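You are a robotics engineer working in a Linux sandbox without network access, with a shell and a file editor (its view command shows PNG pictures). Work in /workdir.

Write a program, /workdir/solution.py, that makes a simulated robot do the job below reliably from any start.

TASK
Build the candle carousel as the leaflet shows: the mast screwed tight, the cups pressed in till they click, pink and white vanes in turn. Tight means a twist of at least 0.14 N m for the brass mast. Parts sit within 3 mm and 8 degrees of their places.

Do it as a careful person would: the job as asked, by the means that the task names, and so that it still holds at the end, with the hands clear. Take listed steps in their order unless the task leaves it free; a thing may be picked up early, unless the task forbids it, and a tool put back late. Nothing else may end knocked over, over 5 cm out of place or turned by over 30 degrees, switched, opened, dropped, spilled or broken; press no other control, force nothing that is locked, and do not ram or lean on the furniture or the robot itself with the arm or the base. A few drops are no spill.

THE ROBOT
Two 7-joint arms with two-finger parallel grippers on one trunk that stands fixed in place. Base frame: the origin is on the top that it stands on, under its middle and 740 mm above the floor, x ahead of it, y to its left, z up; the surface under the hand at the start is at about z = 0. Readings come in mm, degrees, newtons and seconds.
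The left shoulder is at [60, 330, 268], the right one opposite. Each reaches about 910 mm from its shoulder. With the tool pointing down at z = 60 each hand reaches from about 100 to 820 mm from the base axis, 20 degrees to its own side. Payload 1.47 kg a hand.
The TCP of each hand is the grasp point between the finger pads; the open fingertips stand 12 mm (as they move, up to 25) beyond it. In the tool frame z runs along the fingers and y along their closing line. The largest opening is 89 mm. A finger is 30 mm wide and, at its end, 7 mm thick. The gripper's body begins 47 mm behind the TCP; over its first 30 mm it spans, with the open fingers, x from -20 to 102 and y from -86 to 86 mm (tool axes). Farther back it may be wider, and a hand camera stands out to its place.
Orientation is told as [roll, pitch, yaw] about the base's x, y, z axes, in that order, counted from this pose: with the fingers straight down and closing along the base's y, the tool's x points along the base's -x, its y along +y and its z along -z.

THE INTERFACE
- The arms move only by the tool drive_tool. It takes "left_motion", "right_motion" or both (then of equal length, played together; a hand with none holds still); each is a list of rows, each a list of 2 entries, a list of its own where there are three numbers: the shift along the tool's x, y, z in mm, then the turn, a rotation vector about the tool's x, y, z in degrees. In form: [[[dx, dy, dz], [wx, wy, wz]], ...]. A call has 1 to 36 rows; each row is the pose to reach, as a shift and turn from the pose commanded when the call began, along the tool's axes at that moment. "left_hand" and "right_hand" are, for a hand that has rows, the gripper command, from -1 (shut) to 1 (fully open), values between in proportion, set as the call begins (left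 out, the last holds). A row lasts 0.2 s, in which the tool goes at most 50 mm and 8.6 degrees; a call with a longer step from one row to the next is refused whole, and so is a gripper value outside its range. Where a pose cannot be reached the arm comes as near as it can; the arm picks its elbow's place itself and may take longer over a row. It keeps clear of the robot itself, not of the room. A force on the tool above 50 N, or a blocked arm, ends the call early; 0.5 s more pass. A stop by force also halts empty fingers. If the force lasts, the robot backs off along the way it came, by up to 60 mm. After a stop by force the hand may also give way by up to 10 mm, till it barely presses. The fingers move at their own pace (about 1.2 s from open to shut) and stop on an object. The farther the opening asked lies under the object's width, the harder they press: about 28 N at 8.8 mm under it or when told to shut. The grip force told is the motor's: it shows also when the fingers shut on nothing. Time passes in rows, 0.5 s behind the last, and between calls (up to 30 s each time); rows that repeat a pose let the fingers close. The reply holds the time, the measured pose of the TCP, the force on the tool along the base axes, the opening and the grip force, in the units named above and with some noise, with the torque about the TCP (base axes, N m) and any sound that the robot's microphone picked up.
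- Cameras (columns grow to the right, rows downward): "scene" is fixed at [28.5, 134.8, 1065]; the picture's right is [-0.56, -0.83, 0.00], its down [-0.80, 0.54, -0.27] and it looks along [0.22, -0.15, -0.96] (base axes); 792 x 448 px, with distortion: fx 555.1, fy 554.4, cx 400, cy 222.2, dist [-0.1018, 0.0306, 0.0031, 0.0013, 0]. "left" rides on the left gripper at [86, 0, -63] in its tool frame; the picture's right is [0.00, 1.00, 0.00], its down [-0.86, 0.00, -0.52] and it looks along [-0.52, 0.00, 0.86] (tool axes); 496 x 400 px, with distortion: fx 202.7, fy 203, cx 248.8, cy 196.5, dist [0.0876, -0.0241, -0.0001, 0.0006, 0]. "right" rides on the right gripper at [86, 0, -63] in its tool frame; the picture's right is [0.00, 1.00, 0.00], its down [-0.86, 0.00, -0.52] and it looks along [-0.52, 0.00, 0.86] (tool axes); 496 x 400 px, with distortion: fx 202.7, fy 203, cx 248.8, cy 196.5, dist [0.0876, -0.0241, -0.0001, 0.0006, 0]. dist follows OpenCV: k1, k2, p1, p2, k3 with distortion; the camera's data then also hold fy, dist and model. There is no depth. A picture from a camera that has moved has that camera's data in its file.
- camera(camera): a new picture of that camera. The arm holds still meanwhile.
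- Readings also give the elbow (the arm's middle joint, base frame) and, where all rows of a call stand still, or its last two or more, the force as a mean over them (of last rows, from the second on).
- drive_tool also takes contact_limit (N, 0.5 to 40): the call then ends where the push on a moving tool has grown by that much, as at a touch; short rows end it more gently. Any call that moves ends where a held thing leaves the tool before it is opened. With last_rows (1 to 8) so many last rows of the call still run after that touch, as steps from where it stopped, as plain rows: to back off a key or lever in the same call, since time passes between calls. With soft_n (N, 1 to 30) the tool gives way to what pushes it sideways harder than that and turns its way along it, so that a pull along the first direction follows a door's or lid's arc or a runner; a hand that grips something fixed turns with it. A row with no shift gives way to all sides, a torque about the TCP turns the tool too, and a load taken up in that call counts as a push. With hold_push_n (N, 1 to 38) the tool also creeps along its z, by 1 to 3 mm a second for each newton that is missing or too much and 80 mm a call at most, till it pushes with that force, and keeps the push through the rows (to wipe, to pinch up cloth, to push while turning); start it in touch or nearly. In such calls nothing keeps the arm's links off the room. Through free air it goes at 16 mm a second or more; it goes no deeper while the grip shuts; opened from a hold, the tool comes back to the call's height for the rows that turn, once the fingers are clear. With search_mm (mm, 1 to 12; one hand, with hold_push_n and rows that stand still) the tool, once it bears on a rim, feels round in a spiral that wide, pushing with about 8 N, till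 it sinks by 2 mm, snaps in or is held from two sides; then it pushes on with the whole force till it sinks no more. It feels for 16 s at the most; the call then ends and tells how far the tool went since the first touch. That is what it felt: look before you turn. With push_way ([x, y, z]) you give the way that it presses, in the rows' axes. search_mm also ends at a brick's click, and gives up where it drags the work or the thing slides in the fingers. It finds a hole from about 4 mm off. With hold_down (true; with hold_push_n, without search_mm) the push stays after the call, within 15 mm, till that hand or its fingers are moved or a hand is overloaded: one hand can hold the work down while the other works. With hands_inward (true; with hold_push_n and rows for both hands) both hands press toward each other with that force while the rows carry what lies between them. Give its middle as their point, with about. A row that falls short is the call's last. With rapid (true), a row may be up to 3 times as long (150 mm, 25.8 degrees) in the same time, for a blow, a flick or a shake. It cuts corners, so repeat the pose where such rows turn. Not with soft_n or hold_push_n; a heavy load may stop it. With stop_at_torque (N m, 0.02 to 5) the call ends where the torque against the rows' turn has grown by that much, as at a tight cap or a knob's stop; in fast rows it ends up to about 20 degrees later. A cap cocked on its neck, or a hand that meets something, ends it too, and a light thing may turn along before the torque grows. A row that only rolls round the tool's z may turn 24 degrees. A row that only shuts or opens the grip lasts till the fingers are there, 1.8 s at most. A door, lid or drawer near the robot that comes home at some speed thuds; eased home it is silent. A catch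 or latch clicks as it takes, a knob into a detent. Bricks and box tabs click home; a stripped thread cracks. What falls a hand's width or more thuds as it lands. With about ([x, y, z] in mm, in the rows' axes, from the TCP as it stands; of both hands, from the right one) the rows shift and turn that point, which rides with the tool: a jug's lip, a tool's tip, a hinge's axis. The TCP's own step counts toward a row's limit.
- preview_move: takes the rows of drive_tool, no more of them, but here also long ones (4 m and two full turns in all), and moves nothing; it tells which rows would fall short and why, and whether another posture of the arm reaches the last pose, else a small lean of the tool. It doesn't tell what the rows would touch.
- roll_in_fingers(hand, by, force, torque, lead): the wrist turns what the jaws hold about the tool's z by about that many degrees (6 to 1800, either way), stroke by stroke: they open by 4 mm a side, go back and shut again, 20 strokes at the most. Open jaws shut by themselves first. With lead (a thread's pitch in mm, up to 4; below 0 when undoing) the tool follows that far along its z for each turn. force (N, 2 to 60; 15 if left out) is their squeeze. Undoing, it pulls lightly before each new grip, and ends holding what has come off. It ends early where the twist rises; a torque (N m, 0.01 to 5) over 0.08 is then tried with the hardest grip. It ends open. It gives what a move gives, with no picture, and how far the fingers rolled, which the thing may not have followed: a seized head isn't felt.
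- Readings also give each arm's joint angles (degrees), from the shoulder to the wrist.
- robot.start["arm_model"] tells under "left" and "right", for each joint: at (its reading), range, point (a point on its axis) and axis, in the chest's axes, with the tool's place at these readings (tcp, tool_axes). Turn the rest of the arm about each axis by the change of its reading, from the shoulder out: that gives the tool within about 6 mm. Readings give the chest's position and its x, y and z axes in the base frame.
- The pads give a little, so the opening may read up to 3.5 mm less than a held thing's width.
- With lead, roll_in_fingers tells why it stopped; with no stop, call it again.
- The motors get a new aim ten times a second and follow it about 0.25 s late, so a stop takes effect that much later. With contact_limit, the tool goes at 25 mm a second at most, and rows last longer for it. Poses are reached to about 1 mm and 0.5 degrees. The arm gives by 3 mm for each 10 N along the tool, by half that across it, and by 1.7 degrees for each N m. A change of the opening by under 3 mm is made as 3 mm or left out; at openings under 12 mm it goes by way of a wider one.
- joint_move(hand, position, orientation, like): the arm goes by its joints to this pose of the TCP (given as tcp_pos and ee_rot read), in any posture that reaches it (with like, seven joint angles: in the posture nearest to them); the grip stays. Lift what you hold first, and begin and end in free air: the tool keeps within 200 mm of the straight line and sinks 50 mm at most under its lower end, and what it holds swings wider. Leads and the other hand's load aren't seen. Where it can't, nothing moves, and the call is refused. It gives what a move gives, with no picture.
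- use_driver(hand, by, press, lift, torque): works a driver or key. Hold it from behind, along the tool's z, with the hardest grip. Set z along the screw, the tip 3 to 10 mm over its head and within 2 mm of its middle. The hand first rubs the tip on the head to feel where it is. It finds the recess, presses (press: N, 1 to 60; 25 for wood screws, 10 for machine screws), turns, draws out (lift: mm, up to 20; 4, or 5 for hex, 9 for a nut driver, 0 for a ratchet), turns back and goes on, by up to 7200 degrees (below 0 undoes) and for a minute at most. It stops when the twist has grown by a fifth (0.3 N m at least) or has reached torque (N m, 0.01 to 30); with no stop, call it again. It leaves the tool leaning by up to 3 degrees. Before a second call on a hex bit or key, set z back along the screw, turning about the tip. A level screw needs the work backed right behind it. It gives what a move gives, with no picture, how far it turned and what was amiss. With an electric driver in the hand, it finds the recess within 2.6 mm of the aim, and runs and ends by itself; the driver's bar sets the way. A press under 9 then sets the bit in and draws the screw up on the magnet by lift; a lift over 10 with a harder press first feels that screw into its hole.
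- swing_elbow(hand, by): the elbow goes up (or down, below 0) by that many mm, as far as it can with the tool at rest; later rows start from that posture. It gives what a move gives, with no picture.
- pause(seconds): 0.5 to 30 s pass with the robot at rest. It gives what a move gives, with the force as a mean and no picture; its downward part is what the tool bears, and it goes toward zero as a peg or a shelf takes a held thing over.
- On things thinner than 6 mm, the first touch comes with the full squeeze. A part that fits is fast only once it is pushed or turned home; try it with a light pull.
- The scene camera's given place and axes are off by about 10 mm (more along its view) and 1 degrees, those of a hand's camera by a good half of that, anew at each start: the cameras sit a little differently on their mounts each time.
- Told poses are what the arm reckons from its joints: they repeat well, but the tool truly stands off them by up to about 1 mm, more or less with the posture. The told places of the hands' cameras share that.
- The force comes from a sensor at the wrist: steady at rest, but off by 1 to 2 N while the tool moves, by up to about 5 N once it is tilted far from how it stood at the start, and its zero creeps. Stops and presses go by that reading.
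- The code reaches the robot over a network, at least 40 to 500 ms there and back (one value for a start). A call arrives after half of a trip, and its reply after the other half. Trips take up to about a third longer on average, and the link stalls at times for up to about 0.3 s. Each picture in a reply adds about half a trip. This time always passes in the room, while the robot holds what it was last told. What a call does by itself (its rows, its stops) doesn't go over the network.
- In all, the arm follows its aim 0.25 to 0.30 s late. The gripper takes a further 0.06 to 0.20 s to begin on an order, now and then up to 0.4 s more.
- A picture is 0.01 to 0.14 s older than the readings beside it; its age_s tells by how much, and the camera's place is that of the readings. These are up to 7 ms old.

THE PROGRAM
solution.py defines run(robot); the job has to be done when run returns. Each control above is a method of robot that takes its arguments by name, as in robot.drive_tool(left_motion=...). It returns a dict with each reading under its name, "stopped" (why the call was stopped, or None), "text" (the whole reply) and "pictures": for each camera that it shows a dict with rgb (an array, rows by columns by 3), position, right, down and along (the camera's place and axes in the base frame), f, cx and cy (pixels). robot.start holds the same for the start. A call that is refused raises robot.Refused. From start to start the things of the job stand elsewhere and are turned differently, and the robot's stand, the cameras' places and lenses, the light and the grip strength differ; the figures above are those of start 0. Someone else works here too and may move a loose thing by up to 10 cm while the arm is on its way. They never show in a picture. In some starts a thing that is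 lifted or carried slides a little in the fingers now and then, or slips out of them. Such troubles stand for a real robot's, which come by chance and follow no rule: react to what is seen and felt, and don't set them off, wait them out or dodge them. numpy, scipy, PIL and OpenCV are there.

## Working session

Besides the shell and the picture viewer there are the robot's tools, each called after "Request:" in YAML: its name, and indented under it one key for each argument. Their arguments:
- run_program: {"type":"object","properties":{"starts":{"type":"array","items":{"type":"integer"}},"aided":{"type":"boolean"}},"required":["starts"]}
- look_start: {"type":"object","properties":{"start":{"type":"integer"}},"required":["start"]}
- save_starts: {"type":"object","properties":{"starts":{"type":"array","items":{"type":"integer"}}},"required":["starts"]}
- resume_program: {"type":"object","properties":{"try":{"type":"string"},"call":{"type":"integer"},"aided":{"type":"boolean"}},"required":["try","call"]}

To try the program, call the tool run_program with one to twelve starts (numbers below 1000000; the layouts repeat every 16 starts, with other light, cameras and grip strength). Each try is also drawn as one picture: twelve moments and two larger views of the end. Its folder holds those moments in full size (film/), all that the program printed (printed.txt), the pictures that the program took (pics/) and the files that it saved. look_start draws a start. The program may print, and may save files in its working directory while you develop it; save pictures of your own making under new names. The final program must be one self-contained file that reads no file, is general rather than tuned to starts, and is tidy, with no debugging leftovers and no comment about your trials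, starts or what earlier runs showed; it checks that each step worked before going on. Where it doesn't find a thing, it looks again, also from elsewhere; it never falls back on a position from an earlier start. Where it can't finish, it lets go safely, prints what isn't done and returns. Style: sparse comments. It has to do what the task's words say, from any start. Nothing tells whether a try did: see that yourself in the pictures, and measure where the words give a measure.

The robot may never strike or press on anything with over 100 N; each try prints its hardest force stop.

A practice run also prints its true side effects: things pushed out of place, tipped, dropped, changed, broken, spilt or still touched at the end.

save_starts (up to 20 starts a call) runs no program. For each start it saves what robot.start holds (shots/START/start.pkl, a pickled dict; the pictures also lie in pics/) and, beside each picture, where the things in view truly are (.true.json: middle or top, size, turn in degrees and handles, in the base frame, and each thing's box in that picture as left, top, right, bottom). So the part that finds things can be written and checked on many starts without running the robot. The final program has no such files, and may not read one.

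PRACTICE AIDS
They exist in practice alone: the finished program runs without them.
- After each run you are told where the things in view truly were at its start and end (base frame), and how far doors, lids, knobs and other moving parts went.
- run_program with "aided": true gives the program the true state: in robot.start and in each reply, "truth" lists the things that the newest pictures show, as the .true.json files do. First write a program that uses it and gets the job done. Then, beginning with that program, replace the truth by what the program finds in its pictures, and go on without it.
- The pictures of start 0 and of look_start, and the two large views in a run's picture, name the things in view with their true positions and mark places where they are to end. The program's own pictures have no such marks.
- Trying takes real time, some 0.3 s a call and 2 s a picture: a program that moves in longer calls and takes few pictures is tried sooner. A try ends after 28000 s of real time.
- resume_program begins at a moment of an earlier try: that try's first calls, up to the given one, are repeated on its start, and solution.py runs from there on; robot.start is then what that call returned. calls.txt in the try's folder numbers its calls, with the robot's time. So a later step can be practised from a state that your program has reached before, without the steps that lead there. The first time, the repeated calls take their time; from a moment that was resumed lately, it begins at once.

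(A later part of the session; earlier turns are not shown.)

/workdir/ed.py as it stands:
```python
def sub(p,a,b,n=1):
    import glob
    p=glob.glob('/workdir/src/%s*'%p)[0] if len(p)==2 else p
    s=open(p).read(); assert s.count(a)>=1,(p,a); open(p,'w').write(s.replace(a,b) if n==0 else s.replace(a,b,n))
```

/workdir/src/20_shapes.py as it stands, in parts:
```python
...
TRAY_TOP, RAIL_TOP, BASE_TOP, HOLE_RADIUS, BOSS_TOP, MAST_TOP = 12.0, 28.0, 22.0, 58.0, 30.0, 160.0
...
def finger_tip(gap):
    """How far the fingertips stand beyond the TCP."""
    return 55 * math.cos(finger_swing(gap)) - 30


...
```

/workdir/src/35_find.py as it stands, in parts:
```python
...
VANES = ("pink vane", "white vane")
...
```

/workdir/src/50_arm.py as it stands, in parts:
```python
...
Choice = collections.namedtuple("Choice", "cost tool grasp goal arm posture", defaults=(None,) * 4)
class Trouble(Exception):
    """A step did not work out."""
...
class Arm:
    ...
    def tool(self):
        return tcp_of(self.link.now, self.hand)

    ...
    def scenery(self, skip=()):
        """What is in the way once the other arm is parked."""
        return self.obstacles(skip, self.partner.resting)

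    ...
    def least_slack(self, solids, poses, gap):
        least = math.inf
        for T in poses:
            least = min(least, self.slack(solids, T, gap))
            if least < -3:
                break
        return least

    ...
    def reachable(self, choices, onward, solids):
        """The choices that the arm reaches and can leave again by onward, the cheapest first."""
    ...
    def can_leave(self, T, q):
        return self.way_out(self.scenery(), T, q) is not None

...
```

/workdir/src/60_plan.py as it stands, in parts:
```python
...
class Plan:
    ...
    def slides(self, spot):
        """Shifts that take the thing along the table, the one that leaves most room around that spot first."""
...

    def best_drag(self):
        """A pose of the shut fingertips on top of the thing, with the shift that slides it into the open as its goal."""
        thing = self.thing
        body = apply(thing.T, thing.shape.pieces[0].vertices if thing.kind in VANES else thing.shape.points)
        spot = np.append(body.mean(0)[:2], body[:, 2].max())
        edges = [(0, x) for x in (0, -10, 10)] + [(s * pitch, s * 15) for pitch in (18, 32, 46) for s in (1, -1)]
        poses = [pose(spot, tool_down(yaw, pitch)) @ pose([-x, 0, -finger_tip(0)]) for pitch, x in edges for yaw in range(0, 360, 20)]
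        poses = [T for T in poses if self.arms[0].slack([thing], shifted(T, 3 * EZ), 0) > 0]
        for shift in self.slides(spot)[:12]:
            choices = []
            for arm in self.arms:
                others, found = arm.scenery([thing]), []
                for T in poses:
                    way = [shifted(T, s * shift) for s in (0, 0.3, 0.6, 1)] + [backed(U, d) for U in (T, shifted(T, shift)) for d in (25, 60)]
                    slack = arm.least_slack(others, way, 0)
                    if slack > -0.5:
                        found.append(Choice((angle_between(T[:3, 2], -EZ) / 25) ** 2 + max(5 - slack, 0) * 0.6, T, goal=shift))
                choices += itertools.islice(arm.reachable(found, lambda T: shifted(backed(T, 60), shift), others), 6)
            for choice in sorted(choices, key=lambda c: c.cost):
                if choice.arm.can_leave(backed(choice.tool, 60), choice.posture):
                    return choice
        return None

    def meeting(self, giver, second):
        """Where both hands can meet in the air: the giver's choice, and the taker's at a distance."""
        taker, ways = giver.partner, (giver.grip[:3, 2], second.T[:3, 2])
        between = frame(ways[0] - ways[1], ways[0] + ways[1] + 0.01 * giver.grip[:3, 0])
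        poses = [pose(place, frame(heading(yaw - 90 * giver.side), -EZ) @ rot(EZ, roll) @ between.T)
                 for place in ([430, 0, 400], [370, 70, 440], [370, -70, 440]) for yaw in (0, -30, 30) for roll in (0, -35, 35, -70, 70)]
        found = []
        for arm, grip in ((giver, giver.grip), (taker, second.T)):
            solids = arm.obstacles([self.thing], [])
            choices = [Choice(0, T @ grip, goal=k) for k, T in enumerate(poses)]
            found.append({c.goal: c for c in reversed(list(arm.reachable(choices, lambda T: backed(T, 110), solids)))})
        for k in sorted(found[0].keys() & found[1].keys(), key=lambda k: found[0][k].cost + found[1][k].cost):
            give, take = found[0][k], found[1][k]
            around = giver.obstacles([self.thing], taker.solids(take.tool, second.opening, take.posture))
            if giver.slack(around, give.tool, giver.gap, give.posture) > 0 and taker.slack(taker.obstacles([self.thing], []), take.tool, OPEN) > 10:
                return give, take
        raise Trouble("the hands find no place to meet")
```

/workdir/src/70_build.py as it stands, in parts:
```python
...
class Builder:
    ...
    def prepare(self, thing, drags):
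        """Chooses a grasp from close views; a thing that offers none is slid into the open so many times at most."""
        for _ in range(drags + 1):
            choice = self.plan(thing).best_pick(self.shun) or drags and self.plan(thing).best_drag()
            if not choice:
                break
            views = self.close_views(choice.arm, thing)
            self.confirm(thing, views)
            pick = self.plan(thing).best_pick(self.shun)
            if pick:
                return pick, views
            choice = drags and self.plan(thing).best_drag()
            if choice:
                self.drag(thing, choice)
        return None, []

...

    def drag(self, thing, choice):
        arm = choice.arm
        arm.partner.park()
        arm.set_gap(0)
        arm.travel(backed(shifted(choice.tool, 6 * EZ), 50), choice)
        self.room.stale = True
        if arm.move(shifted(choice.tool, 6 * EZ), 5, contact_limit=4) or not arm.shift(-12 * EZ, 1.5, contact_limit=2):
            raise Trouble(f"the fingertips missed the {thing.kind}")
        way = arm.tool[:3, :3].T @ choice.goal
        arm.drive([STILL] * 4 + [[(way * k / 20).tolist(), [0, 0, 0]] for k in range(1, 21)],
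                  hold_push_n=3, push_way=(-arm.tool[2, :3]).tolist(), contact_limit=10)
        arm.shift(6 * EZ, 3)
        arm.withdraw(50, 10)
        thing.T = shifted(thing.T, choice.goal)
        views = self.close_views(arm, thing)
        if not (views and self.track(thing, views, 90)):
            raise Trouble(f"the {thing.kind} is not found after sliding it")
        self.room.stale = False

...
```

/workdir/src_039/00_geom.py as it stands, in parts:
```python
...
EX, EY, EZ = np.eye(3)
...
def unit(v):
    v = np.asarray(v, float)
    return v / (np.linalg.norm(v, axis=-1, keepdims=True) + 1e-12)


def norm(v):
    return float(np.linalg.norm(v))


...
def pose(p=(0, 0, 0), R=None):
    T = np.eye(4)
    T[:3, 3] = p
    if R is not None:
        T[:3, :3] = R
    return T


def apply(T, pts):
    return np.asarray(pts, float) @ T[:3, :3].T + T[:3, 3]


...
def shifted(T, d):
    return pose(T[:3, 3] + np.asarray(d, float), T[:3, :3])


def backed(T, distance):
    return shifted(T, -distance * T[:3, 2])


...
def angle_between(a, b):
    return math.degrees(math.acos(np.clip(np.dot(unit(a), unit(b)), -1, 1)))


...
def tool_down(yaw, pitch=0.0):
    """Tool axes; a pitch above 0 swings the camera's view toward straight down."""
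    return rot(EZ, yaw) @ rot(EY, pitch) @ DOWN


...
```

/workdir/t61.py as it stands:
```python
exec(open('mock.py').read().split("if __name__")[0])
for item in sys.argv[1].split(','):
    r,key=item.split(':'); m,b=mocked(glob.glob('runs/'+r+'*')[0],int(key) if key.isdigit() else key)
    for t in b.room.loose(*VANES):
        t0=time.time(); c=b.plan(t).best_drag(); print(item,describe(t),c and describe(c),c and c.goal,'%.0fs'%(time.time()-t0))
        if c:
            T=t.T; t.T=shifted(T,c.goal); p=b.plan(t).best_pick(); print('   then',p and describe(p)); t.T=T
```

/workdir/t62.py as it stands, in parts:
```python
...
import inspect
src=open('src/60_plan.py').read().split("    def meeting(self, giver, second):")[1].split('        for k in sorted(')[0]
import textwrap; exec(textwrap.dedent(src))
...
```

```bash
cd /workdir && cat > p10.py <<'EOF'
from ed import sub
s=open('src/60_plan.py').read()
a=s.index('    def best_drag(self):'); b=s.index('    def meeting(')
s=s[:a]+'''    def best_slide(self):
        """Where the shut fingertips touch down, behind the thing or else on it; the goal is their stroke."""
        thing, hand = self.thing, self.arms[0]
        body = apply(thing.T, thing.shape.pieces[0].vertices if thing.kind in VANES else thing.shape.points)
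        spot = np.append(body.mean(0)[:2], body[:, 2].max())
        edges = [(0, x) for x in (0, -10, 10)] + [(s * pitch, s * 15) for pitch in (20, 40) for s in (1, -1)]
        poses = [pose(spot, tool_down(yaw, pitch)) @ pose([-x, 0, -finger_tip(0)]) for pitch, x in edges for yaw in range(0, 360, 24)]
        shifts = self.slides(spot)[:12]
        for behind, shift in itertools.product((True, False), shifts):
            leads = [-back * unit(shift) + (level - spot[2]) * EZ for level in (0, TRAY_TOP) if level < spot[2] - 5
                     for back in (19, 26, 34, 44, 56, 78)] if behind else [0 * EZ]
            strokes = []
            for T in poses:
                free = (d for d in leads if hand.least_slack([thing], [backed(shifted(T, d + 3 * EZ), k) for k in (0, 15)], 0) > behind)
                strokes += [(shifted(T, d), shift - d * [0.6, 0.6, 0]) for d in itertools.islice(free, 1)]
            choice = self.best_stroke(strokes)
            if choice:
                return choice
        return None

    def best_stroke(self, strokes):
        choices = []
        for arm in self.arms:
            others, found = arm.scenery([self.thing]), []
            for T, stroke in strokes:
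                way = [shifted(T, s * stroke + 2.5 * EZ) for s in np.linspace(0, 1, 6)]
                slack = arm.least_slack(others, way + [backed(way[k], d) for k in (0, -1) for d in (25, 60)], 0)
                if slack > 0:
                    found.append(Choice((angle_between(T[:3, 2], -EZ) / 25) ** 2 + norm(stroke) / 15 - 2 * min(slack, 1.4), T, goal=stroke))
            choices += itertools.islice(arm.reachable(found, lambda T: backed(T, 80), others), 6)
        choices.sort(key=lambda c: c.cost)
        return next((c for c in choices if c.arm.can_leave(backed(c.tool, 60), c.posture)), None)

'''+s[b:]
open('src/60_plan.py','w').write(s)
sub('70','best_drag','best_slide',0)
sub('70','drags','slides',0)
sub('70','self.drag(','self.slide(')
sub('70','def drag(','def slide(')
sub('70','''not arm.shift(-12 * EZ, 1.5, contact_limit=2):
            raise Trouble(f"the fingertips missed the {thing.kind}")''','''not arm.shift(-14 * EZ, 1.5, contact_limit=2):
            raise Trouble(f"the fingertips did not touch down by the {thing.kind}")''')
sub('70','''(way * k / 20).tolist(), [0, 0, 0]] for k in range(1, 21)],
                  hold_push_n=3, push_way=(-arm.tool[2, :3]).tolist(), contact_limit=10)''','''(way * k / 25).tolist(), [0, 0, 0]] for k in range(1, 26)],
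                  hold_push_n=2, push_way=(-arm.tool[2, :3]).tolist(), contact_limit=8)''')
sub('70','''        thing.T = shifted(thing.T, choice.goal)
''','''        thing.T = shifted(thing.T, choice.goal / 2)
''')
EOF
python p10.py; sed -i "s/'drag'/'slide'/" devrun.py; sed -i 's/best_drag/best_slide/; s/c and c.goal,/c and (c.goal, apply(c.tool,[0,0,finger_tip(0)])),/; s/shifted(T,c.goal)/shifted(T,c.goal*.7)/' t61.py;  python t61.py 039_start2:end,039_start3:end,039_start6:end,032_start11:first,032_start15:first
```

```text
039_start2:end pink vane@[519.6 334.2   9.1] t75 y100 q0.81 choice(1.0 left  tilt0 q[ -10   16   13  132   -7   33 -147]) (array([-9.6, 54.2,  0. ]), array([512.7, 300.2,  18.7])) 3s
   then None
039_start3:end white vane@[ 332.4 -346.3    9.4] t68 y-127 q0.62 choice(1.4 right  tilt20 q[ -1  11   0 139   5  50   7]) (array([-38.9, -14.2,   0. ]), array([ 384.6, -320.9,    6.9])) 5s
   then None
039_start6:end pink vane@[240.4  -6.2   9.7] t75 y81 q0.65 choice(0.6 left  tilt0 q[ 63  15   0 137   0  28 -69]) (array([-47.4,  17.2,   0. ]), array([258.1, -54.3,  -0. ])) 2s
   then choice(13.6 left grasp(w12 z[ 0.   1.  -0.3] y[-1. -0.  0.]) tilt4 q[ 68   9   0 145  -9  27  67])
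032_start11:first pink vane@[ 302.4 -410.2   16.2] t85 y-97 q0.84 choice(-0.2 right  tilt0 q[-12 -19   0 170   0  29   0]) (array([-23. , -19.3,   0. ]), array([ 319.2, -383.4,   28.7])) 11s
   then choice(15.3 right grasp(w12 z[ 0.   1.  -0.3] y[-1. -0.  0.]) tilt15 q[-40 -14  21 164  14  44 155])
032_start11:first pink vane@[ 423.8 -337.6   32.9] t1 y-90 q0.79 choice(-0.8 right  tilt0 q[  3  -4   0 150   0  34  -9]) (array([30.,  0.,  0.]), array([ 423.9, -307.9,   51.4])) 13s
   then choice(2.6 right grasp(w12 z[-0. -0. -1.] y[0. 1. 0.]) tilt1 q[  3   1   0 146   3  33 -89])
032_start11:first pink vane@[ 513.9 -349.7   17.3] t71 y-177 q0.78 choice(0.2 right  tilt0 q[  -7   24    0  123    0   33 -115]) (array([-7.9, 44.9,  0. ]), array([ 550.7, -386.1,   -0. ])) 5s
   then choice(20.6 right grasp(w12 z[ 0.   1.  -0.3] y[1. 0. 0.]) tilt16 q[  4  30   0 109  -2  57  92])
032_start11:first white vane@[ 495.4 -240.3   16. ] t65 y167 q0.87 choice(0.2 right  tilt0 q[  11   19    3  128   -2   33 -141]) (array([ -7.9, -44.9,   0. ]), array([ 519.1, -220.2,   12. ])) 1s
   then None
032_start11:first white vane@[ 484.8 -135.1    8.9] t73 y18 q0.86 choice(-0.0 right  tilt0 q[ 26  12   0 141   0  26 -10]) (array([41.4,  0. ,  0. ]), array([ 428.3, -147.1,   -0. ])) 2s
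   then choice(12.5 left grasp(w12 z[ 0.   1.  -0.3] y[-1. -0.  0.]) tilt1 q[ 49  48   0  80  -1  51 -23])
032_start11:first white vane@[ 207.6 -292.2    8.8] t73 y60 q0.85 choice(14.6 right  tilt20 q[ -20   10  -21  157 -156  -34    7]) (array([11.5, 65.4,  0. ]), array([ 191. , -348.6,    6.9])) 1s
   then choice(35.1 right grasp(w12 z[ 0.   1.  -0.3] y[-1. -0.  0.]) tilt2 q[ 89 -16 -57 166 146 -24 -85])
032_start15:first pink vane@[ 360.6 -319.7   16. ] t83 y-104 q0.85 choice(-0.8 left  tilt0 q[ 63  57   0  60   0  63 123]) (array([30.,  0.,  0.]), array([ 375.9, -283.3,   29.8])) 11s
   then choice(21.0 right grasp(w2 z[0.6 0.7 0.4] y[ 0.  -0.5  0.9]) tilt43 q[ 20  -1   0 162 -81  42  33])
032_start15:first pink vane@[ 462.4 -183.3   14.4] t31 y159 q0.84 choice(2.3 left  tilt0 q[ 56  43   0  88   0  49 -28]) (array([76.8,  0. ,  0. ]), array([ 409.4, -185.1,   12. ])) 3s
   then choice(6.9 right grasp(w12 z[ 0.5 -0.  -0.9] y[0. 1. 0.]) tilt32 q[  1  27   2 114  38  54 -14])
032_start15:first pink vane@[ 233.7 -111.2   17.2] t71 y-56 q0.83 choice(1.1 right  tilt20 q[ 71  -4   0 160 -29  38 -36]) (array([22.8, 39.5,  0. ]), array([197.5, -97.5,   6.9])) 2s
   then choice(22.0 right grasp(w2 z[0.3 0.8 0.5] y[-0.  -0.5  0.9]) tilt60 q[ 88   4   0 166 -87  60  46])
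032_start15:first white vane@[ 501.8 -335.3   12.5] t86 y-33 q0.84 choice(0.6 right  tilt20 q[  0  29   0 111   5  60  10]) (array([-31.7, -26.6,   0. ]), array([ 507. , -307.1,    6.9])) 1s
   then choice(21.3 right grasp(w2 z[-0.6  0.7  0.4] y[-0.   0.5 -0.9]) tilt43 q[-23  32   2 110  34  71 -23])
032_start15:first white vane@[308.5 -84.1  17.9] t88 y82 q0.78 choice(-0.8 left  tilt0 q[ 62  22   0 119   0  39 122]) (array([ 5.2, 29.5,  0. ]), array([ 296.3, -121.7,   28.7])) 10s
   then choice(17.6 right grasp(w2 z[0.  0.9 0.5] y[ 0.  -0.5  0.9]) tilt33 q[ 36  22   1 124  20  64 123])
```

```bash
cd /workdir; ls; wc -l src/*.py; cat mk.sh; cat devrun.py
```

```text
ba_test.py
cal.pkl
cal.py
colstat.py
dev.py
devrun.py
e1.py
ed.py
exp.py
exp_common.py
fs.py
known.pkl
mk.sh
mock.py
mont.py
moves.pkl
off.py
p1.py
p10.py
p2.py
p3.py
p4.py
p5.py
p6.py
p7.py
p8.py
p9.py
pics
prof.out
rect.py
runs
shapefit.py
shots
show.py
sk.sh
solution.py
src
src_037
src_039
start0
t1.py
t10.py
t11.py
t12.py
t13.py
t14.py
t15.py
t16.py
t17.py
t18.py
t19.py
t2.py
t20.py
t21.py
t22.py
t23.py
t24.py
t3.py
t30.py
t31.py
t32.py
t33.py
t34.py
t35.py
t36.py
t37.py
t4.py
t40.py
t41.py
t42.py
t43.py
t44.py
t45.py
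t46.py
t47.py
t48.py
t49.py
t5.py
t50.py
t51.py
t52.py
t53.py
t54.py
t55.py
t56.py
t57.py
t58.py
t59.py
t6.py
t60.py
t61.py
t62.py
t63.py
t64.py
t7.py
t8.py
t9.py
tab.py
tr.sh
v
why.py
   125 src/00_geom.py
    94 src/10_kin.py
   180 src/20_shapes.py
   303 src/30_vision.py
   198 src/35_find.py
    83 src/40_room.py
   376 src/50_arm.py
   231 src/60_plan.py
   600 src/70_build.py
  2190 total
#!/bin/bash
# ./mk.sh            -> clean program;  ./mk.sh "{cfg}" -> dev build
cd /workdir
if [ -z "$1" ]; then cat src/*.py > solution.py; else (cat src/*.py; echo "CFG = $1"; cat devrun.py) > solution.py; fi
python -c "import ast;ast.parse(open('solution.py').read())"


# ---------------------------------------------------------------- DEV
import pickle, time, traceback, os
np.set_printoptions(suppress=True, precision=1, linewidth=250)
class Spy:
    def __init__(self, robot):
        self.robot, self.start, self.Refused, self.log = robot, robot.start, robot.Refused, []
        self.f = open('trace.txt', 'w'); self.truth = None; self.n = CFG.get('call', 0); self.pics = 0
    def note(self, *a):
        print(*a, file=self.f, flush=True)
    def __getattr__(self, name):
        fn = getattr(self.robot, name)
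        def call(**kw):
            try:
                r = fn(**kw)
            except self.Refused as e:
                self.note('#', self.n, name, 'REFUSED', e); raise
            self.n += 1
            lite = {k: v for k, v in r.items() if k not in ('text',)}
            if r.get('pictures'):
                lite['pictures'] = {h: {**p, 'rgb': None} for h, p in r['pictures'].items()}; self.pics += 1
            self.log.append((name, {k: v for k, v in kw.items() if not k.endswith('motion')}, lite))
            if name == 'camera':
                self.truth = r.get('truth'); self.note('#', self.n, 'cam', kw['camera'][0], self.pics - 1); return r
            h = [h for h in HANDS if h + '_motion' in kw or kw.get('hand') == h][0]
            opts = ' '.join('%s=%s' % (k[:7], round(v, 2)) for k, v in kw.items() if isinstance(v, (int, float)))
            extra = [l[:75] for l in r.get('text', '').split('\n') if l.strip() and not l.startswith(('left_', 'right_', 'chest', 'time_s', 'left joints', 'right joints', 'taken', 'stops so', 'hardest'))]
            self.note('#', self.n, h[0].upper(), name[:5], len(kw.get(h + '_motion', [])), opts, 't%.0f' % r['time_s'], np.array(r[h + '_tcp_pos']), np.round(r[h + '_ee_rot']).astype(int), 'F', np.array(r[h + '_wrist_force']), 'g', r[h + '_finger_gap'], *[e.replace('the force on the tool changed by', 'TOUCH')[:60] for e in extra])
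            return r
        return call

def state_of(b):
    T = b.room.things
    return dict(things=[(t.kind, t.T, t.quality, T.index(t.host) if t.host else None, t.seat) for t in T], heights=b.room.tops[..., 0].copy(), mat=b.room.mat,
                arms=[(a.eye.fix, a.eye.cast, a.mount, a.parked, a.held and T.index(a.held), a.held and [g.T is a.grasp.T for g in grasps(a.held.kind)].index(True), a.grip) for a in b.arms],
                surveys=b.surveys, rolled=b.rolled, stale=b.room.stale, tight=b.tight, now={k: v for k, v in b.link.now.items() if k not in ('pictures', 'text')})

def restore(b, S):
    T = b.room.things = [Thing(k[0], pose(k[1][:3, 3], Rotation.from_matrix(k[1][:3, :3]).as_matrix())) for k in S['things']]
    for t, k in zip(T, S['things']): t.quality, t.host, t.seat = k[2], None if k[3] is None else T[k[3]], k[4]
    b.room.tops = np.stack([cv2.dilate(S['heights'], disc(r)) for r in Room.SPREADS], -1); b.room.mat = S['mat']
    for a, k in zip(b.arms, S['arms']):
        a.eye.fix, a.eye.cast, a.mount, a.parked = k[:4]; a.body = hand_body(a.mount); a.cloud.cache_clear()
        if k[4]: a.held = T[k[4]]; a.grasp = grasps(a.held.kind)[k[5]]; a.grip = k[6]
    b.surveys, b.room.stale, b.tight = S['surveys'], S['stale'], S['tight']; b.rolled = S.get('rolled', 0)

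def describe(x):
    if isinstance(x, Thing): return '%s@%s t%.0f y%.0f q%.2f' % (x.kind, x.centre, angle_between(x.T[:3, 2], EZ), bearing(x.T[:3, 0]), x.quality)
    if isinstance(x, Arm): return x.hand
    if isinstance(x, Grasp): return 'grasp(w%g z%s y%s)' % (x.width, np.round(x.T[:3, 2], 1), np.round(x.T[:3, 1], 1))
    if isinstance(x, Choice): return 'choice(%.1f %s %s tilt%.0f q%s)' % (x.cost, describe(x.arm), describe(x.grasp), angle_between(x.tool[:3, 2], -EZ), np.round(x.posture).astype(int))
    if isinstance(x, (str, bool, np.bool_)): return str(x)
    return ''

def watch(spy):
    states = {}
    def near_truth(t):
        c = [u for u in spy.truth or [] if t.kind.split()[-1] in u['name'].split()[-1] and norm(np.array(u['centre']) - t.centre) < 25]
        if not c: return ''
        u = min(c, key=lambda u: norm(np.array(u['centre']) - t.centre))
        return 'TRUE %s t%d y%d' % (np.array(u['centre']) - t.centre, u['tilt'], u['yaw'])
    def wrap_method(cls, name):
        fn = getattr(cls, name)
        def inner(self, *a, **k):
            if name in ('step', 'put', 'pass_over') and cls is Builder:
                states[spy.n] = state_of(self)
            if name == 'step':
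                spy.note('==== step at call', spy.n, self.steps_left()[0][0], 'cpu %.0f' % time.process_time())
                if CFG.get('until') and self.steps_left()[0][0].endswith(CFG['until']): raise KeyboardInterrupt
                CFG['steps'] = CFG.get('steps', 999) - 1
                if CFG['steps'] < 0 or spy.n > CFG.get('cap', 1900): raise KeyboardInterrupt
            quiet = name in ('track', 'study_grip', 'best_pick', 'seated', 'step')
            if not quiet: spy.note('>>', name, *[describe(x) for x in a])
            g0 = a[0].grip if name == 'study_grip' else None
            try:
                r = fn(self, *a, **k)
            except Trouble as e:
                if not getattr(e, 'told', 0): spy.note('!! TROUBLE in', name, e); e.told = 1
                raise
            if name == 'track': spy.note('   ' + name, describe(a[0]), r, near_truth(a[0]))
            if name == 'study_grip':
                D = inv(a[0].grasp.T) @ a[0].grip
                spy.note('   grip', D[:3, 3], rotvec(D[:3, :3]), 'chg %.1f/%.1f' % apart(g0, a[0].grip), 'q%.2f' % support(a[0].held, [a[1]]), near_truth(a[0].held))
            if name == 'best_pick': spy.note('   best_pick', describe(self.thing), describe(r) if r else None)
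            if name == 'survey':
                spy.note('   found', ' '.join('%s:%.2f' % (t.kind[:4], t.quality) for t in self.room.things)); states[spy.n] = state_of(self)
                if CFG.get('survey_only'): raise KeyboardInterrupt
            return r
        setattr(cls, name, inner)
    for name in ('step', 'survey', 'track', 'study_grip', 'take', 'pass_over', 'put', 'reach_mast', 'twist', 'tighten', 'recover', 'lay_down', 'slide', 'run_down', 'review'):
        if hasattr(Builder, name): wrap_method(Builder, name)
    wrap_method(Plan, 'best_pick')
    ins, snk = Builder.insert, Builder.sink
    def insert(self, arm, host, seat):
        self._g = lambda: levelled(host.T @ seat); return ins(self, arm, host, seat)
    def sink(self, arm, level):
        tip = arm.held.shape.low[2] * EZ; a = apply(inv(self._g()) @ arm.aim @ inv(arm.grip), tip)
        r = snk(self, arm, level); off = inv(self._g()) @ arm.held.T
        spy.note('   sink', arm.held.kind, 'aim', a[:2], 'at', apply(off, tip) - tip, 'IN' if r else 'miss', 'cam', np.round((inv(self._g()) @ arm.tool)[:2, 0])); return r
    Builder.insert, Builder.sink = insert, sink
    global in_place
    plain = in_place
    def in_place(kind, off):
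        if norm(off[:3, 3]) < 6: spy.note('   in_place', kind, off[:3, 3], rotvec(off[:3, :3]), plain(kind, off))
        return plain(kind, off)
    return states

def run(robot):
    spy = Spy(robot); states = watch(spy)
    if 'try' in CFG: spy.start = pickle.load(open('/workdir/runs/%s/log.pkl' % CFG['try'], 'rb'))['start']
    b = Builder(spy)
    b.link.now = robot.start
    for a in b.arms: a.aim = a.tool
    try:
        if 'try' in CFG:
            restore(b, pickle.load(open('/workdir/runs/%s/states.pkl' % CFG['try'], 'rb'))[CFG['call']])
            b.rise = lambda: None
        exec(open('/workdir/' + CFG['exp']).read(), {**globals(), 'b': b, 'spy': spy}) if 'exp' in CFG else b.build()
    except KeyboardInterrupt:
        pass
    except Exception:
        spy.note(traceback.format_exc()); print(traceback.format_exc()[-500:])
    finally:
        states['end'] = state_of(b)
        start = {**spy.start, 'pictures': {h: p for h, p in spy.start['pictures'].items() if h != 'scene'}}
        pickle.dump({'start': start, 'log': spy.log, 'first': CFG.get('call', 0)}, open('log.pkl', 'wb')); pickle.dump(states, open('states.pkl', 'wb'))
        print('calls', spy.n, 'pics', spy.pics, 'cpu %.0f' % time.process_time(), 'left', len(b.steps_left()))
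```

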